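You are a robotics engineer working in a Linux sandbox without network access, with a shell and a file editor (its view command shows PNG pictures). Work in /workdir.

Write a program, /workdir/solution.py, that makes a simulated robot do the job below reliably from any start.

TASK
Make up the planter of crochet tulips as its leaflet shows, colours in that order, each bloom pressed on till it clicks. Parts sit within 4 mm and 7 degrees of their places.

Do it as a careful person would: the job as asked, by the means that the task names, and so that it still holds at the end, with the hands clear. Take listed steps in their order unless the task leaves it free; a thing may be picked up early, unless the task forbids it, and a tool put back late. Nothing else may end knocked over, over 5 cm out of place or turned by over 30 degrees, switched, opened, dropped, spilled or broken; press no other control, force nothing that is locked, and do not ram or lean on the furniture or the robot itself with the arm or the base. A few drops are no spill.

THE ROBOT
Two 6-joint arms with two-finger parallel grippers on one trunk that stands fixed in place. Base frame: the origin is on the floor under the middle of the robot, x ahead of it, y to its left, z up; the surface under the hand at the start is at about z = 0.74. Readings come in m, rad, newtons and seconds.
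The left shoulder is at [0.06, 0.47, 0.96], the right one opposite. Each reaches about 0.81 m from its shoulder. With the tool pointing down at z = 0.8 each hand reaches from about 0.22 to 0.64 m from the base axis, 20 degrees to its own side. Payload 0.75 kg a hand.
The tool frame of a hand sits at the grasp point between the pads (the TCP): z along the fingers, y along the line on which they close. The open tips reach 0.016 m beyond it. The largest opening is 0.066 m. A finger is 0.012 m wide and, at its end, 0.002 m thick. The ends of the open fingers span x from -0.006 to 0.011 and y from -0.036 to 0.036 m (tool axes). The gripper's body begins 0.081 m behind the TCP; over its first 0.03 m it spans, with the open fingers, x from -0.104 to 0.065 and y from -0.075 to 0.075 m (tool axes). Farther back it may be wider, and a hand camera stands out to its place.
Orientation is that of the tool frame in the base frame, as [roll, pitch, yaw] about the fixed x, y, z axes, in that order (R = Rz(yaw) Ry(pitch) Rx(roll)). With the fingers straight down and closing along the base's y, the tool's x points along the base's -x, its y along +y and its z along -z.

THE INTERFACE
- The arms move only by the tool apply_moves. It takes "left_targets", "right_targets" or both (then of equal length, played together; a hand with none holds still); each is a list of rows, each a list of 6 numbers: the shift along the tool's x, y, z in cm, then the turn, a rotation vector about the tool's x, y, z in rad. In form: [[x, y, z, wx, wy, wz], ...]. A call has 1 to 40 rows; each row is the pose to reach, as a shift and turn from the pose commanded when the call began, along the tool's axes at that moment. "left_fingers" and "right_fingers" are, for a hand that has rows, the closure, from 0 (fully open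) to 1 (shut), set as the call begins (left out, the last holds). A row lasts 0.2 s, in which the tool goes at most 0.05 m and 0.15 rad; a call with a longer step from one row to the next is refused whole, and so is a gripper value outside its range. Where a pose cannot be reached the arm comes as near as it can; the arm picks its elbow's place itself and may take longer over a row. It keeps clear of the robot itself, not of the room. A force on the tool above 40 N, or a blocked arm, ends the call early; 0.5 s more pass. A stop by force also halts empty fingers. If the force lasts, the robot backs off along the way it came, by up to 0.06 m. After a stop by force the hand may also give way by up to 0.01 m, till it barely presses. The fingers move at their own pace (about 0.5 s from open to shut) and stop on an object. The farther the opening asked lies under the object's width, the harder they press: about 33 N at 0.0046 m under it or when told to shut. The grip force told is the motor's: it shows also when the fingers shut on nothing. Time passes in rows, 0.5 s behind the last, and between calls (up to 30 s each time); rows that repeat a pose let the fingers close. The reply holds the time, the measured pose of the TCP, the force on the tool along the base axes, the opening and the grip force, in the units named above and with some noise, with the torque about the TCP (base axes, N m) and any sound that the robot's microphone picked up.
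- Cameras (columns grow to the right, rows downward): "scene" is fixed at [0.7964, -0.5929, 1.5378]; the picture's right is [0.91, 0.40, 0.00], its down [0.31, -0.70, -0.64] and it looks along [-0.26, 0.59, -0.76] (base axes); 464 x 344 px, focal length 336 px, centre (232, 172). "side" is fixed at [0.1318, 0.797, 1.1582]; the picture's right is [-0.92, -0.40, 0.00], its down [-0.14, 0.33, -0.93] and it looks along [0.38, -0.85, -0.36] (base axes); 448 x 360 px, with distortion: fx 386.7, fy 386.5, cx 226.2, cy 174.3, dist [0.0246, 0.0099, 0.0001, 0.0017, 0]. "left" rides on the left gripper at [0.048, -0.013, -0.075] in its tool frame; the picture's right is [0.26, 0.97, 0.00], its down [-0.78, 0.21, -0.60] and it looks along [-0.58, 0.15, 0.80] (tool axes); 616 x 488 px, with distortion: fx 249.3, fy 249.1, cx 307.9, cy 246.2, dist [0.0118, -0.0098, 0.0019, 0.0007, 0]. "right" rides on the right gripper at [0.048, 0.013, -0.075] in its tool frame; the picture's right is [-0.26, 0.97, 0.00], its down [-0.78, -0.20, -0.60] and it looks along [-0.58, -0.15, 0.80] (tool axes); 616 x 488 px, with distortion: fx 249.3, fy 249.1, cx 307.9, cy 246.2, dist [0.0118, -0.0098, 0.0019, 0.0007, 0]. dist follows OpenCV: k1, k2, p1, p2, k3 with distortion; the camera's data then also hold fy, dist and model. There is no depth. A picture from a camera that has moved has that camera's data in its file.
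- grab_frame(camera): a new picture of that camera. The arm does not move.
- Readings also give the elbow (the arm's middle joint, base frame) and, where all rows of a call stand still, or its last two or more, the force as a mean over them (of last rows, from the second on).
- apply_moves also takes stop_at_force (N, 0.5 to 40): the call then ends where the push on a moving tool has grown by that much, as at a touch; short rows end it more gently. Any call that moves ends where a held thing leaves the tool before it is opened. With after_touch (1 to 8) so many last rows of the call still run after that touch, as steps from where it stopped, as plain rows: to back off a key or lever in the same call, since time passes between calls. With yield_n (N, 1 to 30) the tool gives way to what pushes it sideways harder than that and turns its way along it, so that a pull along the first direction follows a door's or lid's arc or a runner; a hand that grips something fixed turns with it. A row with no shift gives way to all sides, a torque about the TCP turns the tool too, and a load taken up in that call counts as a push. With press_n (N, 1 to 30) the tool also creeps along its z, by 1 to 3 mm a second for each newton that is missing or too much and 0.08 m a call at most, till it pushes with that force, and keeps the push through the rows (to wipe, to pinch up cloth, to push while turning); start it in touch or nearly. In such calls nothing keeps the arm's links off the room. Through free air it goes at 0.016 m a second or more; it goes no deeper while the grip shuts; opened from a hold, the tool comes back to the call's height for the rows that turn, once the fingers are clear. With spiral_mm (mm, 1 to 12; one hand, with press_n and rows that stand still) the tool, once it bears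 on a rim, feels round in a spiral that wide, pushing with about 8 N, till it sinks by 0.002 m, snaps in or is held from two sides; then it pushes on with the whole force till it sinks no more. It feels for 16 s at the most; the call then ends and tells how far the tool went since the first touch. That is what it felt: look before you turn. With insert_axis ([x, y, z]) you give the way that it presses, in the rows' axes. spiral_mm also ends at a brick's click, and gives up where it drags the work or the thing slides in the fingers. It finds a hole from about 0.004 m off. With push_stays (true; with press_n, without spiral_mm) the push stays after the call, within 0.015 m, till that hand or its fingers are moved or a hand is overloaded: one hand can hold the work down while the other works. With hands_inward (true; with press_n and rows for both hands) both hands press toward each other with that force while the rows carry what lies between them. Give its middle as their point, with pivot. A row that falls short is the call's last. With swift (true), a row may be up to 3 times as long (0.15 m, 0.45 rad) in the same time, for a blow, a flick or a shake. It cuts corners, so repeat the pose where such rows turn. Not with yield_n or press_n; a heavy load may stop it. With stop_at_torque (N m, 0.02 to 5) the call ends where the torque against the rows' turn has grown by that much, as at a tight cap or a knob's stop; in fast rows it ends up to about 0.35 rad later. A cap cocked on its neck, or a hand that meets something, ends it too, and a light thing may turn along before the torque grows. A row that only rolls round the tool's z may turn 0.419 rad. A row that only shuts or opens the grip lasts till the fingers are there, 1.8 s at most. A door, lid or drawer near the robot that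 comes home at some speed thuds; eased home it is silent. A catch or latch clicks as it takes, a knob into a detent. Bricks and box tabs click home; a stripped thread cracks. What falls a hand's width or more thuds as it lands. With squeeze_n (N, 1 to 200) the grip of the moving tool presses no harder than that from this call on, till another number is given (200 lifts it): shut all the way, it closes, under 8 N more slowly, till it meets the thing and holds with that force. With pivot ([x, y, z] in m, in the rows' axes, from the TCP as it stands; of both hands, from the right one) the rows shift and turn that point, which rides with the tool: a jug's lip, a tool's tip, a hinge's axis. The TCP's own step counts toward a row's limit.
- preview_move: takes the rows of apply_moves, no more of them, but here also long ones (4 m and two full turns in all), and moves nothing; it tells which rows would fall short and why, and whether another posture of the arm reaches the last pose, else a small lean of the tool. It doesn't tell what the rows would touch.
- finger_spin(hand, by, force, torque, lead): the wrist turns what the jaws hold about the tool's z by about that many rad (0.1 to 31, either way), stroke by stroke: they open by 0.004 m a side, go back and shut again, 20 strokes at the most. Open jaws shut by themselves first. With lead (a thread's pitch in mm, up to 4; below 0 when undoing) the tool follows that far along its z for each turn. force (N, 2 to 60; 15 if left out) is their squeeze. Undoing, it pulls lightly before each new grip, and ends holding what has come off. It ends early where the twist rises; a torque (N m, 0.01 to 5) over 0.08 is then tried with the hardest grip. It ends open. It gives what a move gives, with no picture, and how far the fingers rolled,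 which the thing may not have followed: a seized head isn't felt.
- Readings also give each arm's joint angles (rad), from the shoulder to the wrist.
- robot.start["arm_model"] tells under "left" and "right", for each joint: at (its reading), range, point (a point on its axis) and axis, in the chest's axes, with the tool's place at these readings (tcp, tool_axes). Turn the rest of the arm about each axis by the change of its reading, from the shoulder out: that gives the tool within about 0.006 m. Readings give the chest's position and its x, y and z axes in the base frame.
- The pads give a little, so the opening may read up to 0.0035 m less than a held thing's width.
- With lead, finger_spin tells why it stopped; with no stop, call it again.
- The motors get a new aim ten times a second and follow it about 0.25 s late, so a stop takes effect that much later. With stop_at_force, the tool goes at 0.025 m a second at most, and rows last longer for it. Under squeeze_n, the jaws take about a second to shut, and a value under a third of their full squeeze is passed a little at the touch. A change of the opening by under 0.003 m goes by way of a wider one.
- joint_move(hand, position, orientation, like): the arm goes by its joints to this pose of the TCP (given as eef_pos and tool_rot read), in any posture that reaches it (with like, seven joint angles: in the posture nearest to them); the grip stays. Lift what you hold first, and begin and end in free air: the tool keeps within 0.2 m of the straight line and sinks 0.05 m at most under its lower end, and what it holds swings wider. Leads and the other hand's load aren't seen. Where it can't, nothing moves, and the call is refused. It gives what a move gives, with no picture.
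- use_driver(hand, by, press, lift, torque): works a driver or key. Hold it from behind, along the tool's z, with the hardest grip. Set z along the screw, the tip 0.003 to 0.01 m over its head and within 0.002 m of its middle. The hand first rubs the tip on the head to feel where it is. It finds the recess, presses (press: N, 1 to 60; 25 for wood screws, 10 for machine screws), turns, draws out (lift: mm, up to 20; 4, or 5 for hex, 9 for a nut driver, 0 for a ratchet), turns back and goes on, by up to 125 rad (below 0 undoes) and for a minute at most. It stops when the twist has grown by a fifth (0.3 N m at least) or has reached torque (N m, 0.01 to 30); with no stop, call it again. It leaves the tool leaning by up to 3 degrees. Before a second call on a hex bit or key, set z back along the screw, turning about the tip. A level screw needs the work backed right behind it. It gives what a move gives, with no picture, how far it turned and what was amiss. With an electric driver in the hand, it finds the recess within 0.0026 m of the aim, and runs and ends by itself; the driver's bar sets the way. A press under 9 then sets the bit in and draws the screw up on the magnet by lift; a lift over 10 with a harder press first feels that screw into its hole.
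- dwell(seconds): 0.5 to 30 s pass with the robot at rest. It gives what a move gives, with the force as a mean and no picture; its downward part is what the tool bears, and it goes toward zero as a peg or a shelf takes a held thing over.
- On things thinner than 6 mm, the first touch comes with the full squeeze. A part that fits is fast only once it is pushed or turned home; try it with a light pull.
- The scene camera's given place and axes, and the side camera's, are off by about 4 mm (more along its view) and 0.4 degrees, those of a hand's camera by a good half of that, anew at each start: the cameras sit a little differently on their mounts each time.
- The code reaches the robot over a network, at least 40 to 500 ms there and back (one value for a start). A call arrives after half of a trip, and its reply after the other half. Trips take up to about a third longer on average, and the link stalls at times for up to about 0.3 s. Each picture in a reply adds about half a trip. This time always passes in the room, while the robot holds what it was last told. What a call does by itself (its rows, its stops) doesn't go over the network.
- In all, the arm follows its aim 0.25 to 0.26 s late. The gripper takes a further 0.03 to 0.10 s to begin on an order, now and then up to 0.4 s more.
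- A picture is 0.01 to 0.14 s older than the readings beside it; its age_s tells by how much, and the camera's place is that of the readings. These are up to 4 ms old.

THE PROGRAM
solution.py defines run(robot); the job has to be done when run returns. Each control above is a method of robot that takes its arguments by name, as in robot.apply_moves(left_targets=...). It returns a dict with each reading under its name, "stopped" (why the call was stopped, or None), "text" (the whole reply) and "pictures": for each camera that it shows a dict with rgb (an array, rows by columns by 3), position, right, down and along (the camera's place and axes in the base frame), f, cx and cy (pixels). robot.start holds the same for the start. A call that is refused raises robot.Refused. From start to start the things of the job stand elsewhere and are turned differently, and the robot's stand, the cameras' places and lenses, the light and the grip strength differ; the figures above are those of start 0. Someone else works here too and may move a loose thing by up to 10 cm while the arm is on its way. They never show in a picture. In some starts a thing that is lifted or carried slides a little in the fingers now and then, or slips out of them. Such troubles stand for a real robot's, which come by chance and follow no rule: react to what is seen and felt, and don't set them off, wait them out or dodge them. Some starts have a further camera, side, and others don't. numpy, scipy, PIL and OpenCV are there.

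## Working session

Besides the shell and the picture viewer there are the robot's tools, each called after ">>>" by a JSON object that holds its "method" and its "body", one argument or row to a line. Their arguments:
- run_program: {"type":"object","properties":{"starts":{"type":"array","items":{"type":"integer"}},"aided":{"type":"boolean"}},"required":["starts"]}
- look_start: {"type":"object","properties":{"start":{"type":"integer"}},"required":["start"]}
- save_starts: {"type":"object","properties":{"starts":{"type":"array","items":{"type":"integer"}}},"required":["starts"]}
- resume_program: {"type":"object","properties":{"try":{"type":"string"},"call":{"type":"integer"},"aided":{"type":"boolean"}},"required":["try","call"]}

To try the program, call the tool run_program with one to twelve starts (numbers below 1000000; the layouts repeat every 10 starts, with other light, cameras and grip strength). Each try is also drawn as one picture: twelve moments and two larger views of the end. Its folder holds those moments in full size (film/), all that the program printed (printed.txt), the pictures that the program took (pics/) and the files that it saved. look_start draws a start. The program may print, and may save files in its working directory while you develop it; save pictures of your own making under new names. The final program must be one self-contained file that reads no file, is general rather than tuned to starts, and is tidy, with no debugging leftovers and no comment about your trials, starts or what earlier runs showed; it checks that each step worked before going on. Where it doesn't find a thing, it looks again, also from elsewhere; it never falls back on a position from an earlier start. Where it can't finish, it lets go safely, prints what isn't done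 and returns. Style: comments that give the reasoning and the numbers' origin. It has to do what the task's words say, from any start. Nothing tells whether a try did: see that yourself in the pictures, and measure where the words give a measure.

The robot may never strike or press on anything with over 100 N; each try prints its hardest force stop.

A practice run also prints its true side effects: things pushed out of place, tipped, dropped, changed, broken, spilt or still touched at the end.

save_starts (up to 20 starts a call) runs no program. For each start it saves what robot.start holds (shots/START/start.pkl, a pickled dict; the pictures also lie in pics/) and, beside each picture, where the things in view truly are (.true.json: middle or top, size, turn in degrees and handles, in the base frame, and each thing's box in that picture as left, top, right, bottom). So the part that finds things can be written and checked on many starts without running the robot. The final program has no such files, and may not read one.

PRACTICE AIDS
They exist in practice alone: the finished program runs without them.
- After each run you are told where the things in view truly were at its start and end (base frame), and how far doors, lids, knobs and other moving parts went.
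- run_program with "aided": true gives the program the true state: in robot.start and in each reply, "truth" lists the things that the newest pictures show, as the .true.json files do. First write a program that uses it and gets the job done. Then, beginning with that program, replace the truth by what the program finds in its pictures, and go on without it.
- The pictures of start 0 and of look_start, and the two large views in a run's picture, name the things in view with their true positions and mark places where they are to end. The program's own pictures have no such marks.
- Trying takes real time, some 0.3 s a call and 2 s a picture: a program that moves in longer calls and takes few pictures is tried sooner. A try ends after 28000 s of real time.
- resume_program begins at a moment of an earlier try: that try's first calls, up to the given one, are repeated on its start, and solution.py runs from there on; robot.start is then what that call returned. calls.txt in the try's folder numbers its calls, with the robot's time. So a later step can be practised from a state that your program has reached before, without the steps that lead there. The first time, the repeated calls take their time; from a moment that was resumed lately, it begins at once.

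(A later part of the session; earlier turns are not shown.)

```bash
cd /workdir; sed -n '/^\[7[89][0-9] /,$p' runs/059_start155/log.txt | grep -v "look\|fit " | cut -c1-190 | head -120
```

```text
[784 1560s]   plumb [1.6 1.7 1.1] -> [0.4 0.7 0.9]
[784 1560s]   pushed [-0.2 -0.3  0.8] F None
[788 1565s]   CHECK 12 yellow bloom 0.4 True [-0.   1.9  0.7] [-0.8 -0.2 -0. ] truth [0.538, 0.047, 0.919] d[-2.7 -1.3 -0.9] yaw176.0 tilt0 z[0.899, 0.939]
[789 1571s] CHECKPOINT 789 
[789 1571s] MOVE purple bloom right 0.2 from [ 44.5 -40.3] slot 13 [54.  -0.4] h42 t45 at [ 0.  0. 24.]
[798 1592s]   shut 32.4 sq 200 F 26.4
[811 1618s]   entry [0.5 0.  8.9]
[815 1623s]   ! apply_moves ['heard: snap']
[816 1624s]   lower 8.9/3 5.7/2 3.0/2 1.9/4 0.6/5
[830 1636s]   plumb [3.5 0.6 1. ] -> [-0.  -0.4  0.9]
[830 1636s]   pushed [-2.5 -1.3  0.7] F None
[834 1641s]   CHECK 13 purple bloom 0.4 False [-2.3  2.6  0.7] [-1.2 -0.8  0. ] truth [0.536, -0.004, 0.907] d[-2.2 -1.5 -2.3] yaw-105.0 tilt1 z[0.887, 0.928]
[835 1647s] CHECKPOINT 835 
[841 1659s]   CHECK 13 purple bloom 0.4 True [-0.5  1.9  0.1] [-0.9 -0.7 -0. ] truth [0.536, -0.004, 0.907] d[-2.6 -1.1 -0.9] yaw-105.0 tilt1 z[0.887, 0.928]
[841 1659s] CHECKPOINT 841 
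[841 1659s] MOVE white bloom right 0.0 from [ 51.4 -25.4] slot 14 [50.8 -4.7] h27 t35 at [ 0.  0. 24.]
[847 1673s]   shut 32.7 sq 200 F 26.2
[855 1692s]   entry [-0.1 -0.5  9.3]
[859 1697s]   ! apply_moves ['heard: snap']
[860 1698s]   lower 9.3/3 6.1/4 3.2/4 0.3/3 -0.8/4
[863 1699s]   plumb [ 1.5 -0.4 -0.1] -> [0.9 0.1 0.1]
[863 1699s]   pushed [ 0.8  0.5 -0.6] F None
[867 1705s]   CHECK 14 white bloom 0.4 True [ 0.5  0.2 -0.4] [-0.6 -0.2 -0. ] truth [0.535, -0.004, 0.907] d[25.2 43.  -0.9] yaw-105.0 tilt1 z[0.887, 0.928]
[868 1711s] CHECKPOINT 868 
[868 1711s] MOVE pink bloom right 0.0 from [ 38.2 -22.7] slot 15 [ 51. -10.] h72 t35 at [ 0.  0. 24.]
[874 1723s]   shut 32.7 sq 200 F 26.1
[884 1747s]   entry [ 1.1 -0.3  9.6]
[888 1752s]   ! apply_moves ['heard: snap']
[889 1753s]   lower 9.6/2 6.1/3 2.8/1 0.9/4 -0.3/6
[892 1755s]   plumb [0.7 0.1 0. ] -> [0.2 0.1 0.1]
[892 1755s]   pushed [-0.3  1.1 -0.2] F None
[896 1760s]   CHECK 15 pink bloom 0.4 True [0.2 0.  0.2] [-0.   0.1  0. ] truth [0.536, -0.004, 0.907] d[ 26.2  95.7 -13.5] yaw-105.0 tilt1 z[0.887, 0.928]
[897 1766s] CHECKPOINT 897 
[912 1813s]   CHECK 6 leaf pair 0.3 True [ 0.6  0.1 -0.2] [-0.3  0.1 -0.3] truth [0.568, 0.09, 0.836] d[-2.5 -0.9 -1. ] yaw73.0 tilt0 z[0.8, 0.872]
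[912 1813s]   CHECK 7 leaf pair 0.3 True [ 0.6 -0.  -0.8] [-0.1 -0.   0.8] truth [0.538, 0.047, 0.836] d[-2.3 -0.7 -0.3] yaw-107.0 tilt0 z[0.8, 0.872]
[912 1813s]   CHECK 8 leaf pair 0.3 True [ 0.5  0.2 -0.1] [0.  0.2 0.3] truth [0.538, -0.006, 0.836] d[-2.6 -1.4 -1.1] yaw73.0 tilt0 z[0.8, 0.872]
[912 1813s]   CHECK 9 leaf pair 0.2 True [ 1.1  0.  -0. ] [-0.4 -0.1 -0.3] truth [0.508, -0.049, 0.836] d[-2.7 -1.4 -1.1] yaw73.0 tilt0 z[0.8, 0.872]
[912 1813s]   CHECK 10 leaf pair 0.2 True [ 0.6 -0.6  0.1] [0.1 0.  0.7] truth [0.508, -0.102, 0.836] d[-2.5 -1.1 -1.2] yaw-107.0 tilt0 z[0.8, 0.872]
[912 1813s]   CHECK 11 red bloom 0.3 True [0.2 0.3 0.8] [0.1 0.2 0. ] truth [0.568, 0.09, 0.897] d[-2.  -0.8 -1.6] yaw-80.0 tilt0 z[0.877, 0.917]
[912 1813s]   CHECK 12 yellow bloom 0.3 True [-0.   0.4  0.4] [ 0.  -0.3 -0. ] truth [0.537, 0.047, 0.919] d[-2.6 -1.  -1.3] yaw176.0 tilt0 z[0.899, 0.939]
[912 1813s]   CHECK 13 purple bloom 0.3 False [-1.7  2.2  0.7] [-0.9 -0.9  0. ] truth [0.536, -0.004, 0.907] d[-2.2 -1.3 -1.6] yaw-105.0 tilt1 z[0.887, 0.928]
[912 1813s]   CHECK 14 white bloom 0.4 True [0.1 0.3 0.2] [ 0.1 -0.3 -0. ] truth [0.536, -0.004, 0.907] d[26.2 43.5 -1.1] yaw-105.0 tilt1 z[0.887, 0.928]
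[912 1813s]   CHECK 15 pink bloom 0.3 True [-0.4  0.5  0.8] [-0.2 -0.4 -0. ] truth [0.536, -0.004, 0.907] d[ 26.5  95.7 -13.7] yaw-105.0 tilt1 z[0.887, 0.928]
[912 1813s] CHECKPOINT 912 
[916 1832s]   CHECK 13 purple bloom 0.5 False [-2.2  2.3  0.7] [-0.7 -1.   0. ] truth [0.536, -0.004, 0.907] d[-2.  -1.3 -1.3] yaw-105.0 tilt1 z[0.887, 0.928]
[916 1832s] CHECKPOINT 916 
[920 1846s]   CHECK 13 purple bloom 0.4 False [-1.9  2.3  0.7] [-1.  -1.1 -0. ] truth [0.536, -0.004, 0.907] d[-2.  -1.5 -1.3] yaw-105.0 tilt1 z[0.887, 0.928]
[920 1846s] CHECKPOINT 920 
[924 1861s]   CHECK 13 purple bloom 0.4 False [-2.   2.4  0.7] [-1. -1. -0.] truth [0.536, -0.004, 0.907] d[-2.1 -1.4 -1.3] yaw-105.0 tilt1 z[0.887, 0.928]
[924 1861s] CHECKPOINT 924 
[928 1875s]   CHECK 13 purple bloom 0.5 False [-2.1  2.   0.4] [-0.8 -1.3 -0. ] truth [0.536, -0.004, 0.907] d[-1.8 -1.4 -1.3] yaw-105.0 tilt1 z[0.887, 0.928]
[928 1875s] CHECKPOINT 928 
[932 1889s]   CHECK 13 purple bloom 0.5 False [-2.2  2.1  0.5] [-0.9 -1.3  0. ] truth [0.536, -0.004, 0.907] d[-1.6 -1.4 -1.3] yaw-105.0 tilt1 z[0.887, 0.928]
[932 1889s] CHECKPOINT 932 
[936 1904s]   CHECK 13 purple bloom 0.5 False [-2.3  2.1  0.7] [-0.8 -1.1  0. ] truth [0.536, -0.004, 0.907] d[-1.7 -1.5 -1.3] yaw-105.0 tilt1 z[0.887, 0.928]
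[936 1904s] CHECKPOINT 936 
[940 1918s]   CHECK 13 purple bloom 0.5 False [-2.1  2.2  0.7] [-0.6 -1.1  0. ] truth [0.536, -0.004, 0.907] d[-1.9 -1.2 -1.3] yaw-105.0 tilt1 z[0.887, 0.928]
[940 1918s] CHECKPOINT 940 
[954 1965s]   CHECK 6 leaf pair 0.3 True [-0.   0.4  0.4] [-0.2  0.   0.3] truth [0.568, 0.09, 0.836] d[-2.4 -1.  -1.1] yaw73.0 tilt0 z[0.8, 0.872]
[954 1965s]   CHECK 7 leaf pair 0.3 True [0.5 0.4 0.4] [ 0.1 -0.4  0.9] truth [0.538, 0.047, 0.836] d[-2.4 -0.8 -1.1] yaw-107.0 tilt0 z[0.8, 0.872]
[954 1965s]   CHECK 8 leaf pair 0.3 True [-0.2  0.6  0.8] [-0.1 -0.   0.3] truth [0.538, -0.006, 0.836] d[-2.3 -1.7 -1.5] yaw73.0 tilt0 z[0.8, 0.872]
[954 1965s]   CHECK 9 leaf pair 0.2 True [0.3 0.7 0.8] [-0.1 -0.2  0.2] truth [0.508, -0.049, 0.836] d[-2.5 -1.7 -1.4] yaw73.0 tilt0 z[0.8, 0.872]
[954 1965s]   CHECK 10 leaf pair 0.2 True [-0.3  0.3  1. ] [0.3 0.  0.8] truth [0.508, -0.102, 0.836] d[-2.3 -1.5 -1.4] yaw-107.0 tilt0 z[0.8, 0.872]
[954 1965s]   CHECK 11 red bloom 0.3 True [0.1 0.6 1.2] [0.  0.2 0. ] truth [0.568, 0.09, 0.897] d[-2.4 -1.  -1.6] yaw-80.0 tilt0 z[0.877, 0.917]
[954 1965s]   CHECK 12 yellow bloom 0.4 True [-0.6  1.   0.8] [-0.4 -0.7  0. ] truth [0.537, 0.047, 0.919] d[-2.6 -1.5 -1.2] yaw176.0 tilt0 z[0.899, 0.939]
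[954 1965s]   CHECK 13 purple bloom 0.4 False [-2.4  2.4  0.9] [-1.  -1.3  0. ] truth [0.536, -0.004, 0.907] d[-2.  -1.5 -1.4] yaw-105.0 tilt1 z[0.887, 0.928]
[954 1965s]   CHECK 14 white bloom 0.4 True [-0.3  0.5  0.5] [ 0.  -0.4 -0. ] truth [0.536, -0.004, 0.907] d[26.  43.3 -1. ] yaw-105.0 tilt1 z[0.887, 0.928]
[954 1965s]   CHECK 15 pink bloom 0.2 True [-1.3  1.   1.3] [-0.  -0.6  0. ] truth [0.536, -0.004, 0.907] d[ 26.7  95.4 -13.7] yaw-105.0 tilt1 z[0.887, 0.928]
[954 1965s] CHECKPOINT 954 
[954 1965s] MOVE toadstool right 0.2 from [44. 11.] slot 16 [ 48.  -14.3] h117 t45 at [ 0.   0.  45.5]
[965 1992s]   shut 32.4 sq 200 F 26.1
[975 2018s]   entry [-0.3  0.4 17.1]
[985 2031s]   lower 17.1/3 14.1/3 10.6/2 8.1/2 4.4/3 0.8/3 0.7/6 0.6/8 0.7/9 0.7/12
[987 2031s]   pushed [-1.2  1.8  1.2] F None
[991 2037s]   CHECK 16 toadstool 0.5 True [-0.9  0.4  0.1] [ 0.2  0.6 -0. ] truth [0.477, -0.144, 0.809] d[-2.2 -0.9 -1.3] yaw118.0 tilt0 z[0.78, 0.839]
[992 2045s] CHECKPOINT 992 
[1007 2093s]   CHECK 6 leaf pair 0.3 True [0.3 0.3 0.3] [-0.2 -0.   0.2] truth [0.568, 0.09, 0.836] d[-2.7 -1.  -0.9] yaw73.0 tilt0 z[0.8, 0.872]
[1007 2093s]   CHECK 7 leaf pair 0.3 True [0.4 0.  0.4] [-0.2 -0.2  0.7] truth [0.538, 0.047, 0.836] d[-2.5 -0.9 -1. ] yaw-107.0 tilt0 z[0.8, 0.872]
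[1007 2093s]   CHECK 8 leaf pair 0.3 True [-0.3  0.3  0.8] [-0.3  0.1  0.1] truth [0.538, -0.006, 0.836] d[-2.3 -1.7 -1.4] yaw73.0 tilt0 z[0.8, 0.872]
[1007 2093s]   CHECK 9 leaf pair 0.3 True [0.1 0.4 1. ] [-0.3 -0.3  0.1] truth [0.508, -0.049, 0.836] d[-2.2 -1.8 -1.5] yaw73.0 tilt0 z[0.8, 0.872]
[1007 2093s]   CHECK 10 leaf pair 0.2 True [-0.9  0.1  1. ] [0.2 0.2 0.7] truth [0.508, -0.102, 0.836] d[-1.8 -1.7 -1.3] yaw-107.0 tilt0 z[0.8, 0.872]
[1007 2093s]   CHECK 11 red bloom 0.3 True [-0.5  0.3  1.4] [ 0.3 -0.6 -0. ] truth [0.568, 0.09, 0.897] d[-2.1 -0.9 -1.7] yaw-80.0 tilt0 z[0.877, 0.917]
[1007 2093s]   CHECK 12 yellow bloom 0.3 True [-0.7  1.   1.4] [-0.4 -0.2  0. ] truth [0.537, 0.047, 0.919] d[-2.7 -1.7 -1.6] yaw176.0 tilt0 z[0.899, 0.939]
[1007 2093s]   CHECK 13 purple bloom 0.4 False [-2.3  3.   1.3] [-1.3 -1.1  0. ] truth [0.536, -0.003, 0.907] d[-2.2 -1.2 -1.6] yaw-105.0 tilt1 z[0.886, 0.928]
[1007 2093s]   CHECK 14 white bloom 0.4 True [-0.3  0.4  0.5] [-0.1 -0.3 -0. ] truth [0.536, -0.003, 0.907] d[26.  44.3 -0.8] yaw-105.0 tilt1 z[0.886, 0.928]
[1007 2093s]   CHECK 15 pink bloom 0.3 True [-1.1  0.7  1.6] [-0.1 -0.6 -0. ] truth [0.536, -0.003, 0.907] d[ 26.6  96.5 -13.8] yaw-105.0 tilt1 z[0.886, 0.928]
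[1007 2093s]   CHECK 16 toadstool 0.4 True [-0.3  0.7  1. ] [-0.1 -0.7 -0. ] truth [0.477, -0.144, 0.809] d[-2.6 -1.5 -1.7] yaw118.0 tilt0 z[0.78, 0.839]
[1007 2093s] CHECKPOINT 1007 
[1007 2093s] PRINT END done=16/17
```

```bash
cd /workdir; cat src/50_planning.py | cut -c1-170
```

```text
# ----------------------------------------------------------------------------
# Planning: room for the hand, routes, holds and places to watch from
# ----------------------------------------------------------------------------

LEAST_ROOM, GOOD_ROOM = 1.5 * MM, 12 * MM  # at a slow, measured pose
TRAVEL_ROOM = 20 * MM  # on the move, where the arm trails and cuts corners
TRAVEL_HEIGHT = 85 * MM  # over the tallest loose part, which someone may have moved
LINK_RADIUS = 40 * MM
BETWEEN_ARMS = 15 * MM  # extra, since the robot's own guard bends the moves before they touch


class NoWay(Trouble):
    """The arm has not moved, as it found no free way."""


def link_axes(arm, q):
    """Points along the upper arm and the forearm."""
    elbow, wrist = arm.chain.links(q)[:2]
    share = np.linspace(0, 1, 9)[:, None]
    return np.concatenate([elbow[..., None, :] + share * (end - elbow)[..., None, :]
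                           for end in (arm.chain.shoulder, wrist)], axis=-2)


def hand_corners(opening):
    finger = FINGER.corners + [0, opening / 2, 0]
    return np.vstack([finger, finger * [1, -1, 1], HAND_BODY.corners])


def height(tools, opening, load=None):
    """The gap between hand and table in each pose; load holds points of a held part, in the tool frame."""
    points = np.vstack([hand_corners(opening)] + [load] * (load is not None))
    return (tools.R[..., 2, :] @ points.T).min(-1) + tools.p[..., 2] - TABLE_Z


def off_trunk(tools):
    """The gap between the hand's corners and the robot's trunk in each pose."""
    x, z = (tools.R[..., k, :] @ HAND_BODY.corners.T + tools.p[..., k, None] for k in (0, 2))
    return np.maximum(x - TRUNK_X, z - TRUNK_Z).min(-1)


def tightness(room):
    """What speaks against a pose with so little room."""
    return np.where(room < LEAST_ROOM, np.inf, 3 * np.maximum(1 - room / GOOD_ROOM, 0) ** 2)


def arm_skin(arm, q, opening):
    """Points on the surface of an arm and its hand."""
    finger = FINGER.skin[::3] + [0, opening / 2, 0]
    hand = np.vstack([finger, finger * [1, -1, 1], HAND_BODY.skin[::12]])
    ball = LINK_RADIUS * unit([way for way in itertools.product((-1, 0, 1), repeat=3) if any(way)])
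    return np.vstack([arm.chain.tool(q).place(hand), (link_axes(arm, q)[:, None] + ball).reshape(-1, 3)])


class Space:
    """The things that one arm has to keep clear of: the table, points on things and on the other arm."""

    def __init__(self, arm, things, other_arm=np.zeros((0, 3))):
        self.arm = arm
        self.tree = cKDTree(np.vstack([things, other_arm]))
        self.points = np.ascontiguousarray(self.tree.data.T, np.float32)
        self.extra = np.r_[np.zeros(len(things)), np.full(len(other_arm), BETWEEN_ARMS)]

    def room(self, q, opening, load=None, enough=TRAVEL_ROOM):
        """The smallest gap to anything in each posture, up to enough."""
        tools, corners = self.arm.chain.tool(q), hand_corners(opening)
        room = np.minimum(height(tools, opening, load), self._gaps(link_axes(self.arm, q), LINK_RADIUS, enough))
        if load is not None:
            room = np.minimum(room, self._gaps(tools.place(load), 2 * MM, enough))
        low, high = corners.min(0) - enough - BETWEEN_ARMS, corners.max(0) + enough + BETWEEN_ARMS
        for k in np.flatnonzero(room > 0):
            x, y, z = np.float32(tools.R[k].T) @ self.points - np.float32(tools.p[k] @ tools.R[k])[:, None]
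            y = np.abs(y)
            near = np.flatnonzero((x > low[0]) & (x < high[0]) & (y < high[1]) & (z > low[2]) & (z < high[2]))
            local = np.c_[x[near], y[near], z[near]]
            gaps = np.minimum(HAND_BODY.gap(local), FINGER.gap(local - [0, opening / 2, 0]))
            room[k] = (gaps - self.extra[near]).min(initial=room[k])
        return room

    def _gaps(self, centres, radius, enough):
        gaps, nearest = self.tree.query(centres, distance_upper_bound=enough + BETWEEN_ARMS + radius)
        return (gaps - radius - np.r_[self.extra, 0][nearest]).min(-1, initial=enough)

    def route(self, start, goal, opening, load=None):
        """Postures from start to goal: the shortest free way over a few points between them.

        The ends may be tight and low; the room and the height asked for grow with the distance from them.
        A longer way is taken if it wins room sooner, as by drawing straight back from between leaves.
        """
        chain, ends = self.arm.chain, np.array([start, goal])
        tools, end_room = chain.tool(ends), self.room(ends, opening, load)
        end_height = height(tools, opening, load)
        vias = [chain.solve(tools.shifted(UP * up * MM - tools.R[..., 2] * back * MM))
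                for up, back in ((0, 50), (0, 100), (50, 0), (50, 50), (100, 0), (60, 120), (170, 60))]
        random = np.random.default_rng(0)
        mixes = random.dirichlet([1] * 3, 30) @ np.vstack([vias[-1], self.arm.parked]) + random.normal(0, 0.15, (30, 6))
        nodes = np.vstack(vias + [self.arm.parked, mixes])
        nodes = np.vstack([ends, nodes[chain.possible(nodes)]])
        sweep = length((nodes[:, None] - nodes) * [0.5, 0.5, 0.4, 0.15, 0.2, 0.1])  # about what the hand moves
        cost, checked = sweep + 0.03, set()

        def leg(i, j):
            return np.linspace(nodes[i], nodes[j], int(sweep[i, j] / (12 * MM)) + 3)

        def risk(i, j):
            q = leg(i, j)
            way = chain.tool(q).p[:, None] - tools.p
            high = np.minimum((end_height - 10 * MM + 0.5 * length(way[..., :2])).min(1), TRAVEL_HEIGHT)
            if (height(chain.tool(q), opening, load) < high).any():
                return np.inf
            room = self.room(q, opening, load)
            need = np.minimum((end_room - 2 * MM + 0.25 * np.maximum(length(way) - 60 * MM, 0)).min(1), TRAVEL_ROOM)
            wish = np.clip((end_room + 0.3 * length(way)).min(1), LEAST_ROOM, GOOD_ROOM)
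            return np.inf if (room < need).any() else 0.3 * (np.maximum(1 - room / wish, 0) ** 2).sum()

        while True:
            before = sparse.csgraph.dijkstra(cost, indices=0, return_predecessors=True)[1]
            if before[1] < 0:
                raise NoWay(f"there is no free way for the {self.arm.side} arm")
            way = [1]
            while way[0]:
                way.insert(0, before[way[0]])
            unchecked = [(i, j) for i, j in zip(way, way[1:]) if (i, j) not in checked]
            if not unchecked:
                return np.vstack([leg(i, j)[1:] for i, j in zip(way, way[1:])])
            i, j = unchecked[0]
            cost[i, j] = cost[j, i] = cost[i, j] + risk(i, j)
            checked |= {(i, j), (j, i)}


SETTING_RISE = 30 * MM  # a part is set down on the table from so high
WIDE, LOOSE = 16 * MM, 8 * MM  # the spare opening with which the hand comes to a part and leaves it
WITHDRAWAL = (12 * MM, 40 * MM)  # an opened hand leaves by so much up and back


def backed_off(tools, away):
    """Tool poses shifted up and back by away, but not toward either jaw."""
    across = tools.R[..., 1]
    return tools.shifted((UP - across * across[..., 2:]) * away[0] - tools.R[..., 2] * away[1])


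def rough_holds(part):
    """Any pinches that the open hand can get round, for a part that lies so that no proper hold can be had.

    A pinch is judged by nine lines from pad to pad: most must pass through the part, about equally far.
    """
    kind, skin, holds = part.kind, part.skin, []
    pose, across = kind.turned(part.pose)[0], np.arange(-33, 34) * MM
    lines = np.array(block((1 * MM, 4.5 * MM, 8 * MM), across, (5 * MM, 9.5 * MM, 14 * MM)))
    spots = pose.place([hull.points.mean(0) for hull in kind.shape.hulls] + [hold.tool.place(PINCH) for hold in kind.holds[::5]])
    for spot, heading, tilt, bank in itertools.product(spots, range(0, 360, 15), (10, 30, 45), (0, -15, 15)):
        R = leaning(heading * DEG, tilt * DEG) @ about(0, bank * DEG)
        tool = Pose(spot - R @ PINCH, R)
        tool = tool.shifted(UP * max(2 * MM - height(tool, 40 * MM), 0))
        inside = kind.shape.gap(pose.local(tool.place(lines))).reshape(3, -1, 3) < 0.3 * MM
        pieces, _ = ndimage.label(inside.any((0, 2)))  # of two blades, only the one at the spot is meant
        inside &= (pieces == pieces[np.argmax((pieces > 0) / (np.abs(across) + MM))])[:, None]
        hit = inside.any(1)
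        if hit.sum() < 6:
            continue
        first, last = across[inside.argmax(1)[hit]], -across[inside[:, ::-1].argmax(1)[hit]]
        tool = tool.shifted(R[:, 1] * (first.min() + last.max()) / 2)
        dislike = ((np.ptp(first) + np.ptp(last)) / (8 * MM)) ** 2 + (9 - hit.sum()) / 2
        dislike += length(pose.local(spot) - kind.shape.middle) / (30 * MM)
        hold = Hold(pose.inverse() @ tool, last.max() - first.min(), dislike, fits=False, squeeze=12, rough=True)
        local = np.vstack([backed_off(tool, np.multiply(kind.approach, share)).local(skin) for share in (0, 0.2, 0.5)])
        local[:, 1] = np.abs(local[:, 1]) - hold.opening(WIDE) / 2
        holds += [hold] * bool(dislike < 8 and FINGER.gap(local).min() > 2 * MM)
    return holds


class Stop:
    """The ways in which an arm could take a part from some places, or leave it there.

    There is a way for each place, each turn in which the part looks the same and
    each hold. At first a way costs only the arm's strain and the nearness of trunk and
    table; the room between other things, which is slow to work out, is added on demand.
    """

    def __init__(self, space, kind, places, holds, rise=None):
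        """Without rise the part is taken; else it is brought down from so high above."""
        self.space, self.arm, self.holds, self.checked = space, space.arm, holds, set()
        self.rise, self.away, self.spare = (kind.lift, kind.approach, WIDE) if rise is None else (rise, WITHDRAWAL, LOOSE)
        self.places = kind.turned(places)
        chain, tools = self.arm.chain, self.places[:, :, None] @ stacked([hold.tool for hold in holds])
        near = length(tools.p - chain.hand * tools.R[..., 2] - chain.shoulder) < chain.upper + chain.fore
        sensible = near & (tools.R[..., 2, 2] < -0.25) & (np.abs(tools.R[..., 2, 1]) < np.sin(kind.bank * DEG))
        q = self.postures(tools[sensible])
        # Where the wrist would spin on so short a way, it is nearly straight in between.
        smooth = np.abs(q - q[:, :1]).max((1, 2), initial=0) < 1.2
        strain = chain.strain(q)
        cramp = tightness(np.minimum(off_trunk(tools[sensible]), off_trunk(backed_off(tools[sensible], self.away))))
        self.strain, self.cost = np.full((2,) + sensible.shape, np.inf)
        self.strain[sensible] = np.where(smooth, (strain[:, 0] + strain.max(1)) / 2 + cramp, np.inf)
        self.cost[sensible] = self.strain[sensible] + tightness(height(tools[sensible], holds[0].width + self.spare))

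    def postures(self, tools):
        """At the part, on the open hand's way (two) and on the part's way straight up (three)."""
        poses = [backed_off(tools, np.multiply(self.away, share)) for share in (0, 0.35, 1)]
        poses += [tools.shifted(UP * self.rise * share) for share in (0.15, 0.5, 1)]
        return self.arm.chain.solve(stacked(poses, tools.p.ndim - 1))

    def check(self, way):
        space, hold = self.space, self.holds[way[2]]
        q = self.postures(self.places[way[:2]] @ hold.tool)
        room = space.room(q[:3], hold.opening(self.spare), enough=GOOD_ROOM).min()
        if room > LEAST_ROOM:
            room = min(room, space.room(q[3:], hold.width, enough=GOOD_ROOM).min())
        self.cost[way] = self.strain[way] + tightness(room)
        self.checked.add(way)

    def best(self):
        """The cheapest way: its place, turn and hold."""
        while True:
            way = np.unravel_index(self.cost.argmin(), self.cost.shape)
            if way in self.checked or np.isinf(self.cost[way]):
                return way
            self.check(way)

    def cheapest(self):
        return self.cost[self.best()]


@dataclass
class Move:
    """The first move of a plan: an arm takes a part at source and leaves it at target."""
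    cost: float = np.inf  # of the whole plan
    arm: Arm = None
    hold: Hold = None
    source: Pose = None
    target: Pose = None
    last: bool = True
    away: tuple = None  # from where the open hand comes
    spare: float = None  # and with how much spare opening

    @property
    def spoilt(self):
        """Whether the part has turned so far in the fingers that the move has to be planned anew."""
        return length(rotvec_of(self.arm.grip.R @ self.hold.tool.R)) > 6 * DEG


def first_move(starts, goals, goal_cost=0.0, puts=(), picks=(), stage_cost=0.0, direct=True):
    """The cheapest plan from starts to goals, with up to two rests on the table between.

    starts, goals, puts and picks have a Stop for each arm; a grip is
    an arm together with a hold. Room is checked only along the best plan so far.
    """
    def costs(stops):
        return np.concatenate([stop.cost.min(1) for stop in stops], axis=1)  # by place and grip

    def way(stops, place, grip):
        side, hold = divmod(grip, len(starts[0].holds))
        return stops[side], (place, stops[side].cost[place, :, hold].argmin(), hold)

    dislike = np.array([hold.dislike for stop in starts for hold in stop.holds])
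    while True:
        start, goal = costs(starts)[0] + dislike, costs(goals) + np.reshape(goal_cost, (-1, 1))
        onward, resting = [goal.min(0)], []
        if puts:
            put, pick = costs(puts), costs(picks) + dislike
            for _ in range(2):
                resting.append((pick + onward[-1]).min(1) + stage_cost)
                via = (put + resting[-1][:, None]).min(0)
                onward.append(np.minimum(onward[0], via))
            if not direct:
                onward[-1] = via
        grip = (start + onward[-1]).argmin()
        total, plan = start[grip] + onward[-1][grip], [way(starts, 0, grip)]
        if np.isinf(total):
            return Move()
        for left in reversed(range(len(resting))):
            if onward[left + 1][grip] != onward[0][grip]:
                place = (put[:, grip] + resting[left]).argmin()
                plan.append(way(puts, place, grip))
                grip = (pick[place] + onward[left]).argmin()
                plan.append(way(picks, place, grip))
        plan.append(way(goals, goal[:, grip].argmin(), grip))
        unchecked = [(stop, index) for stop, index in plan[:1] + plan[:0:-1] if index not in stop.checked]
        if not unchecked:
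            (start, source), (end, target) = plan[:2]
            return Move(total, start.arm, start.holds[source[2]], start.places[source[:2]], end.places[target[:2]],
                        len(plan) == 2, start.away, start.spare)
        stop, index = unchecked[0]
        stop.check(index)


def lookouts(space, points, parts, eyes, nearest, steepness):
    """Postures from which an arm's camera sees these points, the best first.

    A good one is near, is not hidden by the parts or a hand, and looks across
    the lines of sight from the eyes that have looked already, and down by about steepness.
    """
    arm, middle = space.arm, points.mean(0)
    around, up, far, lift, pan = (grid.ravel() for grid in np.meshgrid(
        np.arange(0, 360, 15) * DEG, np.array([22, 33, 45, 60]) * DEG, nearest * np.array([1, 1.25, 1.55, 1.95, 2.45, 3.4]),
        np.array([2, 12, 22]) * DEG, np.array([-25, 0, 25]) * DEG))
    eye = middle + far[:, None] * (about(2, around) @ about(1, -up))[..., 0]
    tools = arm.looking(eye, eye + apply(about(2, pan), middle - eye), lift)
    q = arm.chain.solve(tools)
    strain = arm.chain.strain(q)
    able = strain < 2.5
    eye, tools, q, strain, around, up, far = (column[able] for column in (eye, tools, q, strain, around, up, far))
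    seen = np.zeros(len(q))
    for point in points:
        rays = unit(eye - point)
        met = [hand_entry(arm.other.tool, arm.other.opening, point, rays),
               hand_entry(UPRIGHT, FULL_OPENING, arm.chain.mount().p, -apply(transposed(tools.R), rays), 4 * MM, body=False)]
        met += [part.met(point, rays) for part in parts]
        # What stands close behind is in the way too if it is green, like most that is measured.
        behind = [part.met(point, -rays, 2 * MM) for part in parts if part.kind in (STEM_KIND, LEAVES_KIND)]
        x, y, z = np.abs(apply(transposed(tools.R @ arm.chain.mount().R), rays).T)
        met.append(np.where((x < 1.1 * z) & (y < 0.85 * z), np.inf, 0))  # the picture spans 1.23 by 0.98 each way
        seen += np.isinf(np.min(met, axis=0)) * (1 - 0.7 * np.isfinite(np.min(behind + [far * np.inf], axis=0)))
    worth = (seen / len(points)) ** 2 / far / (1 + strain / 2) / (1 + ((up - steepness) / (25 * DEG)) ** 2)
    for k, earlier in enumerate(eyes):
        apart = around - np.arctan2(*(earlier - middle)[1::-1])
        worth *= 0.1 + (np.sin(apart) ** 2 if k == 0 else np.minimum(wrap(apart) ** 2, 0.3))
    for k in np.argsort(-worth):
        if worth[k] > 0 and space.room(q[k:k + 1], FULL_OPENING)[0] >= TRAVEL_ROOM:
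            yield q[k]
```

```bash
cd /workdir; cat src/70_handling.py | cut -c1-170
```

```text
# ----------------------------------------------------------------------------
# Handling: taking a part, setting it down, fitting it, dragging the planter
# ----------------------------------------------------------------------------

# The task allows 4 mm and 7 degrees; the rest is left for the error of measuring.
PLACE_LIMIT, TURN_LIMIT = 3 * MM, 5 * DEG
# A tulip stands on its stem's flat tip, 3.5 mm wide, and rights itself if its bloom is
# this near to plumb. From farther out it slowly sinks to the side of its hole, by 6 mm.
LEAN_LIMIT = 2.2 * MM


def misfit(kind, pose, seat):
    """How far a part is off its seat, as a share of what is allowed."""
    turned = length(rotvec_of(kind.like(pose, seat).R @ seat.R.T))
    return max(length(pose.p - seat.p) / PLACE_LIMIT, turned / TURN_LIMIT)


# The pad has 1.5 mm of play all round, less than the arm's scatter at its ends. So it is
# tipped: its lowest corner dips in with room to spare and is drawn into the planter's
# corner, and from there the walls guide it. Each row has that corner's place (mm inward
# along and across, and over the rim), then the pad's pitch and roll (degrees).
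TIPPING = np.array([(6, 4.5, 8, 2.5, 9), (6, 4.5, -5.5, 2.5, 9), (-2.5, -2, -5.5, 2.5, 9),
                    (-2.5, -2, -6, 2.5, 0), (-2, 0, -12, 2.5, 0), (-2, 0, -14, 0, 0), (0, 0, -17, 0, 0)])
PAD_CORNERS = np.array(block((-145, 145), (-29, 29), (0,))) * MM


def tipping(corner):
    """The pad's poses over its seat as it is tipped in with this corner first."""
    end, side = np.sign(corner[:2])
    R = about(1, end * TIPPING[:, 3] * DEG) @ about(0, -side * TIPPING[:, 4] * DEG)
    return Pose(corner + TIPPING[:, :3] * [-end, -side, 1] * MM + PAD_KIND.depth * UP - apply(R, corner), R)


class Worker(Bench):
    def measure(self, part, views, shift_mm=4):
        """Place a part more exactly. If the views don't confirm it, it is lost."""
        guess = self.guess(part, shift_mm)
        fit_widely([guess], views, 2 * shift_mm * MM)
        if guess.agreement < SEEN_WELL or guess.marked < 0.15:  # true eyelets get 0.5 or more, a plain face 0.1
            (self.planter if part.fitted else part).lost = True
            raise Trouble(f"the {part.kind.name} is not where it was")
        if part.fitted:  # its place on the pad is known better than one picture tells
            middle = part.kind.shape.middle
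            self.update(self.pad, self.pad.pose.shifted(guess.pose.place(middle) - part.pose.place(middle)))
        else:
            self.update(part, guess.pose)

    def fit_over_pad(self, guesses, views, reach):
        """Fit guesses together with the pad, so that their way to its holes is known well.

        The pad slides by a mm or two at a touch, but scraps of its outline between the leaves can't tell that.
        """
        pad = replace(self.guess(self.pad, 1.2), firm=True)
        fit_widely(guesses + [pad], views, reach)
        if pad.agreement > 0.6 and pad.shown > 120 * MM:
            self.update(self.pad, pad.pose)

    def held_guess(self, arm):
        """A guess that a part sits in the fingers as it did."""
        tool, part = arm.tool, arm.held
        pose, across = tool @ arm.grip, tool.R[:, 1]
        ahead = unit(np.cross(across, pose.R[:, 2] if abs(across @ pose.R[:, 2]) < 0.9 else tool.R[:, 2]))
        frame = Pose(tool.place(PINCH), np.c_[ahead, across, np.cross(ahead, across)])
        return Guess(part.kind.shape, pose, spread((2.5, 1.2, 2.5), part.kind.sway), frame, *self.around(part))

    def measure_grip(self, arm, views):
        guess = self.held_guess(arm)
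        (fit_widely if len(views) > 1 else fit)([guess], views, 6 * MM)  # one picture is matched by wrong poses too
        if guess.agreement > SEEN_WELL:
            arm.grip = arm.tool.inverse() @ guess.pose

    def grasp(self, part, move):
        """Shut a hand on a part, after a last look at it."""
        arm, kind, hold = move.arm, part.kind, move.hold
        self.park(arm.other)
        if not arm.aim_known:
            self.park(arm)
        self.go(arm, arm.chain.solve(backed_off(move.source @ hold.tool, move.away)), hold.opening(move.spare))
        self.measure(part, [self.look(arm)])
        source = kind.like(part.pose, move.source)
        tool = source @ hold.tool
        try:
            arm.straight(backed_off(tool, np.multiply(move.away, 0.35)))
            arm.straight(tool, stride=0.005)
            if arm.settle(tool.place(PINCH), PINCH, 1 * MM) > 3 * MM:
                raise Trouble(f"something keeps the hand from the {kind.name}")
            if height(tool, arm.opening) < 3 * MM:  # a thin part is caught below its middle only by tips that touch the table
                arm.lower(PINCH, tool.place(PINCH) - 2 * MM * UP, 1.5, 3 * MM)
            grip = arm.tool.inverse() @ source
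            arm.fingers(0, hold.squeeze)
            hold = replace(hold, width=max(arm.opening, 2.5 * MM)) if hold.rough else hold
            if abs(arm.opening - hold.width) > min(3 * MM, hold.width / 2):
                raise Trouble(f"the hand missed the {kind.name}")
        except Trouble:
            arm.fingers(hold.opening(move.spare))
            arm.straight(backed_off(arm.tool, move.away))
            self.measure(part, [self.look(arm)])
            part.misses += 1
            part.lost |= part.misses % 3 == 0 and not part.fitted  # it may lie otherwise than it seems to
            raise
        # The jaws draw the part to their middle.
        arm.held, arm.hold, arm.misses = part, hold, 0
        arm.grip = grip.shifted([0, -grip.place(hold.tool.place(PINCH))[1], 0])

    def take(self, part, move):
        arm = move.arm
        self.grasp(part, move)
        arm.straight(arm.tool.shifted(UP * part.kind.lift), stride=0.006)
        self.measure_grip(arm, [self.look(arm)])

    def let_go(self, arm):
        """Open the hand and draw it back. One that has lost its part stays shut, so as not to push it over."""
        if arm.held:
            arm.release()
            arm.fingers(arm.opening + LOOSE)
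        arm.straight(backed_off(arm.tool, WITHDRAWAL), stride=0.006)

    def set_down(self, arm, target):
        self.go(arm, arm.chain.solve(target.shifted(UP * SETTING_RISE) @ arm.grip.inverse()))
        self.measure_grip(arm, [self.look(arm)])
        arm.straight(target.shifted(UP * 4 * MM) @ arm.grip.inverse(), stride=0.005, relax=False)
        arm.lower(arm.grip.p, target.p, 2, 3 * MM)
        part = arm.held
        self.let_go(arm)
        part.pose = target
        self.measure(part, [self.look(arm)])

    def drag(self, move, path):
        """Slide the planter, which is too heavy to lift, through these poses."""
        arm = move.arm
        self.grasp(self.planter, move)
        try:
            now = arm.tool
            arm.follow(arm.chain.solve(path @ path[0].inverse() @ now), stride=0.006, learn=False)
        finally:
            self.let_go(arm)
        self.measure(self.planter, [self.look(arm), self.watch(arm.other, self.planter.pose.place(
            PAD_KIND.tips + 46 * MM * UP), [], 0.25, [self.planter])], 6)

    def sight(self, arm, slot, way):
        """Measure the held part and what is to take it in the same pictures, from two sides or more.

        The other arm looks on from where it is clear of the tool poses in way.
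        """
        kind, host = slot.kind, slot.below.part
        mouth = slot.pose.place(kind.tips + UP * slot.depth)
        # Eyelets are flat and show best from above, while a stem's pin is hidden from there by the held part.
        shown, steepness = {STEM_KIND: (10, 22), PLANTER_KIND: (46, 25), PAD_KIND: (0, 42)}[host.kind]
        rises = [-shown * MM, kind.gap, kind.gap + min(0.7 * kind.shape.middle[2], 30 * MM)]
        points = np.vstack([mouth + UP * rise for rise in rises])
        nearest = 0.11 + 0.8 * length(kind.tips).max()
        eyes, views, postures = [arm.chain.camera(arm.q).p], [], arm.chain.solve(stacked(way))
        for attempt in range(3):
            views.append(self.watch(arm.other, points, eyes, nearest, [host, self.planter], postures, steepness * DEG))
            eyes.append(views[-1].pose.p)
            if not attempt:
                views.append(self.look(arm))
            held = self.held_guess(arm)
            if host.kind is STEM_KIND:
                below = self.planted_guess(host, 0.5)
                self.fit_over_pad([held, below], views, 5 * MM)
            else:
                below = replace(self.guess(host, 2.5), shape=EYELETS if host is self.pad else PLANTER)
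                fit_widely([held, below], views, 5 * MM)
            doubt = max(np.hypot(held.doubt(tip), below.doubt(host.pose.local(point)))
                        for tip, point in zip(kind.tips, mouth))
            # The pad hides the planter from its own hand's camera, so it takes a third picture.
            if min(held.agreement, below.agreement) > SEEN_WELL and doubt < 2 * kind.aim and len(views) > 1 + (kind is PAD_KIND):
                break
        if below.agreement < SEEN_WELL:
            self.planter.lost = True
            raise Trouble(f"the place for the {kind.name} is not where it was")
        self.update(host, below.pose)
        if held.agreement < SEEN_WELL:
            arm.misses += 2
            raise Trouble(f"the {kind.name} can't be made out in the fingers")
        arm.grip = arm.tool.inverse() @ held.pose

    def fit_in(self, move, slot):
        """Put the held part in its slot and let go of it there, unless the move is spoilt on the way."""
        arm, part, kind, target = move.arm, move.arm.held, slot.kind, move.target

        def tool(rise):
            return kind.like(slot.pose, target) @ standing(0, 0, z=rise) @ arm.grip.inverse()

        self.go(arm, arm.chain.solve(tool(slot.hover)))
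        for _ in range(3):
            self.sight(arm, slot, [tool(slot.hover), tool(kind.drop), backed_off(tool(kind.drop), WITHDRAWAL)])
            if move.spoilt:
                return
            if misfit(kind, arm.tool @ arm.grip, tool(slot.hover) @ arm.grip) < 2:
                break
            arm.straight(tool(slot.hover), stride=0.004)
        seat = kind.like(slot.pose, target)
        self.link.pressing = slot if kind.clicks else None
        try:
            aside = (self.tip_in if kind is PAD_KIND else self.drop_in)(arm, slot, seat)
            slot.tries += 1
            self.push_home(arm, slot, aside)
        except Trouble as trouble:
            print(f"While fitting the {kind.name}: {trouble}.")
        rise = (arm.tool @ arm.grip).p[2] - seat.p[2]
        # A peg that is well in is left there: pulled out, it could jam and lift what takes it.
        well_in = rise < max(slot.depth / 2, slot.depth - (17 if kind is PAD_KIND else 12) * MM)
        if arm.held and not (slot.clicked or well_in):
            arm.misses, part.misses = arm.misses + 1, part.misses + 1
            arm.straight(arm.tool.shifted(UP * (slot.hover - rise)), stride=0.005, learn=False)
            raise Trouble(f"the {kind.name} did not go in")
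        self.leave(arm, slot, part)

    def drop_in(self, arm, slot, seat):
        """Bring the held part's tip into its opening, which may lean. Returns how far aside it was aimed."""
        kind = slot.kind
        # After two misses the measuring is likely to be biased, so the aim goes round the measured place.
        aside = turn(UP * 2.4 * slot.tries) @ [2 * kind.aim, 0, 0] * (slot.tries > 1)
        entry = seat.shifted(aside + seat.R[:, 2] * (slot.depth + 3 * MM))
        arm.come_down_to(entry @ arm.grip.inverse(), arm.grip.p, kind.aim)
        arm.slide(-6 * MM * UP, 2 * MM)
        return aside

    def tip_in(self, arm, slot, seat):
        """Bring the pad into the planter's mouth, by another corner at each try. It ends in the middle."""
        space, ways = self.space(arm), []
        for corner in PAD_CORNERS:
            tools = seat @ tipping(corner) @ arm.grip.inverse()
            q = arm.chain.solve(tools)
            cost = (arm.chain.strain(q) + tightness(space.room(q, arm.opening))).max() + 3 * np.ptp(q, axis=0).max()
            ways += [(cost, corner, tools)] * bool(np.isfinite(cost))
        if not ways:
            return self.drop_in(arm, slot, seat)
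        _, corner, tools = sorted(ways, key=lambda way: way[0])[arm.held.misses % len(ways)]
        for k in range(len(TIPPING)):
            arm.straight(tools[k], stride=0.003 if k else 0.008, relax=False, learn=not k)
            if k < 2:  # nothing is touched yet
                arm.settle(tools[k].place(arm.grip.place(corner)), arm.grip.place(corner), 1 * MM, tries=3)
        return 0.0

    def push_home(self, arm, slot, aside=0.0):
        """Push the held part down till it clicks, if it is a bloom, or else goes no deeper."""
        kind = slot.kind
        for _ in range(3):  # a part may slide up in the fingers, and then has to go deeper
            if not slot.clicked:
                arm.lower(arm.grip.p, slot.pose.p + aside + UP * kind.drop, kind.force, max(slot.depth / 8, 3 * MM),
                          lambda: slot.clicked, slot.pose.R[:, 2])
            if slot.clicked:
                return self.set_plumb(arm, slot)
            expected = arm.tool @ arm.grip
            self.measure_grip(arm, [self.look(arm), self.look(arm.other)])
            if (arm.tool @ arm.grip).p[2] - expected.p[2] < 1.5 * MM:
                return

    def set_plumb(self, arm, slot):
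        """Bring a bloom straight over its hole, held so lightly that it turns in the fingers as its stem asks."""
        middle = slot.kind.shape.middle
        arm.fingers(0, LIGHT_SQUEEZE)
        for attempt in range(4):
            guess = self.held_guess(arm)
            self.fit_over_pad([guess], [self.look(arm), self.look(arm.other)], 4 * MM)
            if guess.agreement > SEEN_WELL:
                arm.grip = arm.tool.inverse() @ guess.pose
            at = (arm.tool @ arm.grip).place(middle)
            goal = np.r_[slot.plumb.p[:2] + slot.bias, at[2]]
            if length(goal - at) < LEAN_LIMIT / 2 or arm.settle(goal, arm.grip.place(middle), 0.6 * MM, tries=4) > 2 * MM:
                return

    def leave(self, arm, slot, part):
        """Let go of a part in its slot, and see that it stays as it should."""
        held, seat = arm.held, slot.pose
        self.let_go(arm)
        pose = part.pose.shifted(-UP * part.kind.drop) if held else Pose(seat.p, part.pose.R)  # it may have fallen in
        part.pose = leftward(pose) if part is self.pad else part.kind.like(pose, seat)
        slot.part, part.fitted, part.lost = part, True, False
        views = [self.look(arm), self.look(arm.other)]
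        doubt = self.check(slot, views)
        while doubt > (LEAN_LIMIT / 2 if part.kind.clicks else 2 * PLACE_LIMIT) and len(views) < 4:
            views.append(self.watch(arm.other, part.skin[::20], [view.pose.p for view in views], 0.15, [part]))
            doubt = self.check(slot, views)
        if np.isinf(doubt) and not slot.clicked:
            slot.part, part.fitted, part.lost = None, False, True
            raise Trouble(f"the {part.kind.name} has not stayed in its place")
        self.park(arm.other)
        if part is self.pad and not slot.done:  # it is best put in anew
            slot.part, part.fitted, part.misses = None, False, part.misses + 1
            raise Trouble("the pad does not lie flat")

    def check(self, slot, views):
        """Measure the part in a slot and note whether it sits well. Returns the measure's error, inf if it wasn't seen."""
        part, middle = slot.part, slot.kind.shape.middle
        if part is self.pad:  # it may have stuck on its way down
            guess = replace(self.guess(part, 3), spread=spread((3, 3, 6), (2.5, 2.5, 1.2)))
            fit_widely([guess], views, 6 * MM)
        else:
            # One that was let go too high may have sunk since, and a stem's sides look the same at any height.
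            guess, rise = self.planted_guess(part, 3), max(part.pose.p[2] - slot.plumb.p[2], 0)
            poses = guess.pose.shifted(-np.outer(np.linspace(0, rise, int(rise / (5 * MM)) + 2), UP))
            tries = [replace(guess, pose=poses[k]) for k in range(len(poses.p))]
            for other in tries:
                fit([other], views, 6 * MM)
            guess.pose = poses[np.argmax([other.agreement for other in tries])]
            self.fit_over_pad([guess], views, 6 * MM)
        if guess.agreement < SEEN_WELL:
            return np.inf
        part.pose = part.kind.like(guess.pose, part.pose)
        seat = Pose(np.r_[part.pose.p[:2], slot.plumb.p[2]], slot.plumb.R)  # what takes it holds it sideways
        slot.done = misfit(part.kind, part.pose, seat) < 1
        if slot.done and part.kind is STEM_KIND:  # the hole's floor tells its height better than its small top does
            part.pose = part.pose.shifted(seat.p - part.pose.p)
        if part.kind.clicks:  # the click tells its height, and the stem its tilt
            slot.done = slot.clicked and length(slot.lean) < LEAN_LIMIT
        return guess.doubt(middle)

    def adjust(self, slot, move):
        """Take hold of a part that is in its slot, but askew or too high, and put it right."""
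        arm, kind = move.arm, slot.kind
        self.link.pressing = slot if kind.clicks else None
        self.grasp(slot.part, move)
        if move.hold.rough:  # the jaws have turned it as they shut
            arm.grip = move.hold.tool.inverse() @ move.source.inverse() @ move.target
            return self.leave(arm, slot, slot.part)
        try:
            own, way_out = self.look(arm), arm.chain.solve(stacked([arm.tool, backed_off(arm.tool, WITHDRAWAL)]))
            self.measure_grip(arm, [own, self.watch(arm.other, slot.part.skin[::20], [own.pose.p], 0.15, [], way_out)])
            if not slot.clicked:  # lifted a little, it turns without dragging the pad along
                pose = arm.tool @ arm.grip
                goal = Pose(pose.p + 2 * MM * UP, kind.like(slot.pose, pose).R)
                arm.straight(goal @ arm.grip.inverse(), stride=0.003, relax=False)
            self.push_home(arm, slot)
        except Trouble as trouble:
            print(f"While adjusting the {kind.name}: {trouble}.")
        self.leave(arm, slot, slot.part)
```

```bash
cd /workdir; cat dev/j.py | sed -n '73,130p' | cut -c1-220; ls runs/059_start155 | head -40; ls dev; cat dev/dry.py | head -50 | cut -c1-200
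```

```text
def find_ck(robot):
    t=robot.start['time_s']
    if t<1: return None
    best=None
    for f in sorted(glob.glob('/workdir/runs/*/log.txt')):
        for l in open(f):
            if 'CHECKPOINT' in l and abs(float(l.split()[1][:-2])-t)<0.6:
                c=os.path.basename(os.path.dirname(f))+'/ck%s.pkl'%l.split()[3]
                d=pickle.load(open('/workdir/runs/'+c,'rb')); s=d['state']
                e=sum(np.abs(Chain(d['start'],side).read(robot.start,side)-a['aim']).max() for side,a in zip(('left','right'),s['arms']))
                if best is None or e<best[0]: best=e,c
    log('RESUME',best); return best[1]
def run(robot):
    CK=find_ck(robot)
    job=begin(robot,Dev,CK)
    try:
        try:
            if not CK: job.begin()
            job.work(); print('END done=%d/17'%sum(x.done for x in job.slots))
        except (Hopeless,Trouble) as reason: print('Giving up:',reason)
        job.finish()
    except Exception: log(traceback.format_exc()); raise
    finally: dump_views()
_cdt=Arm.come_down_to
def _c(self,pose,point,tol):
    T=[]; f=self.follow
    def g(*a,**k):
        f(*a,**k); T.append('%s F%s'%((pose.place(point)-self.tool.place(point))/MM,np.round(DEV.last.get(self.side+'_contact_force'))))
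    self.follow=g
    try: _cdt(self,pose,point,tol)
    except Trouble: log('  comedown',*T); raise
    finally: del self.follow
Arm.come_down_to=_c

_fingers=Arm.fingers
def _f(self,opening,squeeze=FULL_SQUEEZE):
    _fingers(self,opening,squeeze)
    if opening==0 and not self.held: log('  shut %.1f'%(self.opening/MM),'sq',squeeze,'F',DEV.last.get(self.side+'_grasp_force'))
Arm.fingers=_f
calls.txt
ck1007.pkl
ck101.pkl
ck147.pkl
ck191.pkl
ck229.pkl
ck272.pkl
ck317.pkl
ck355.pkl
ck392.pkl
ck430.pkl
ck448.pkl
ck487.pkl
ck510.pkl
ck546.pkl
ck570.pkl
ck607.pkl
ck622.pkl
ck656.pkl
ck66.pkl
ck725.pkl
ck744.pkl
ck789.pkl
ck835.pkl
ck84.pkl
ck841.pkl
ck868.pkl
ck897.pkl
ck912.pkl
ck916.pkl
ck920.pkl
ck924.pkl
ck928.pkl
ck932.pkl
ck936.pkl
ck940.pkl
ck954.pkl
ck992.pkl
film
film.png
anch.py
anch0.py
at.py
ba_test.py
base0.py
bloomface.py
bloomface2.py
cal0.pkl
cal_all.py
ck.py
comb.py
d1.py
d2.py
drop.py
dry.py
e1.py
e10.py
e11.py
e2.py
e3.py
e4.py
e5.py
e6.py
e7.py
e8.py
e9.py
e_roll.py
e_toad.py
eyestat.py
eyestat2.py
few.py
fit.py
g1.py
h.py
j.py
kin0.py
lay.py
leafz.py
lean.py
lyingtest.py
mc.py
mc2.py
mkworld.py
padface.py
padmark.py
padmove.py
padtest.py
refit.py
refstat.py
s1.py
sfm.py
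shapefit.py
shapefit2.py
src_old
state.pkl
state1.pkl
state2.pkl
state3.pkl
state4.pkl
state5.pkl
t.py
t6.py
t_cal.py
t_id.py
toadfit.py
tumble.py
tumble2.py
why.py
x1.py
z.py
# kinematic dry run of the whole job on stored worlds:  dry.py N [N...]   (V=1 verbose)
exec(open('/workdir/lib.py').read())
VB=int(os.environ.get('V',0))
def setq(self,pose): self.q=self.chain.solve(pose)
def _follow(self,path,*a,**k): self.q=np.array(path[-1])
Arm.follow=_follow
Arm.settle=lambda self,*a,**k:0
Arm.come_down_to=lambda self,pose,*a:setq(self,pose)
Arm.slide=lambda self,shift,*a:setq(self,self.tool.shifted(shift))
def _lower(self,point,bottom,*a): setq(self,self.tool.shifted(bottom-self.tool.place(point))); self.link.pressing and setattr(self.link.pressing,'clicked',True)
Arm.lower=_lower
def _fingers(self,o,*a,**k): self.opening=min(o,FULL_OPENING) if o>0 else self.link.width
Arm.fingers=_fingers
Arm.regain_aim=lambda self:setattr(self,'aim_known',True)
def fit(gs,views,reach=0):
    for g in gs: g.marked=.25; g.agreement=1; g.shown=1; g.covariance=np.eye(6)*1e-10
fit_widely=fit
class Dry(Job):
    def look(self,arm): return types.SimpleNamespace(pose=arm.chain.camera(arm.q))
    def grasp(self,part,move): self.link.width=move.hold.width; super().grasp(part,move)
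    def watch(self,arm,points,eyes,*a,**k):
        v=super().watch(arm,points,eyes,*a,**k); m=points.mean(0); d=v.pose.p-m
        if eyes: e=eyes[0]-m; self.out.append('(%d,%d)'%(length(d)*100,abs(wrap(np.arctan2(d[1],d[0])-np.arctan2(e[1],e[0])))/DEG))
        return v
    def carry_out(self,m,part,slot=None):
        if m.arm:
            t=m.target@m.hold.tool
            self.out.append('%s%s:%s%.1f'%(part.kind.name[:2],'' if m.last else '>[%d,%d]'%tuple(m.target.p[:2]*100),m.arm.side[0].upper(),m.cost)+('h%dt%d'%(np.arctan2(t.R[1,2],t.R[0,2])/DEG,np.arcco
        super().carry_out(m,part,slot)
    def drop_in(self,arm,slot,seat):
        if slot.kind is PAD_KIND: self.out.append('NOTIP')
        return super().drop_in(arm,slot,seat)
    def drag(self,m,path):
        self.out.append('DRAG:%s%.1f@%d[%d,%d,%d]'%(m.arm.side[0].upper(),m.cost,m.hold.tool.place(PINCH)[0]*1e3,*(path.p[-1,:2]*100),yaw_of(path[-1])/DEG)); super().drag(m,path)
def make(n):
    link,parts,C=world(n); b=Dry(link.robot); b.link=link; b.arms=list(link.arms.values()); b.clutter=C; b.out=[]
    for a in b.arms: a.aim_known=True
    for p in parts:
        q=next(x for x in b.parts if x.kind is p.kind and x.lost); q.pose=p.pose; q.lost=False
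    C.forget(b.placed()); b.lay_out(list(BLOOMS)); return b
def dry(b,tag):
    t0=time.time(); b.choose_site(); b.out.append('site %s %.0fs'%('stay' if not b.path else '[%d,%d,%d]'%(*(b.path.p[-1,:2]*100),yaw_of(b.path[-1])/DEG),time.time()-t0))
    try:
        for k in range(60):
            if not b.advance(): b.out.append('DONE'); break
    except Trouble as t: b.out.append('!!! '+str(t))
    print(tag,' '.join(b.out),'%.0fs'%(time.time()-t0),flush=True)
if __name__=='__main__':
    for n in map(int,sys.argv[1:]): dry(make(n),n)
```

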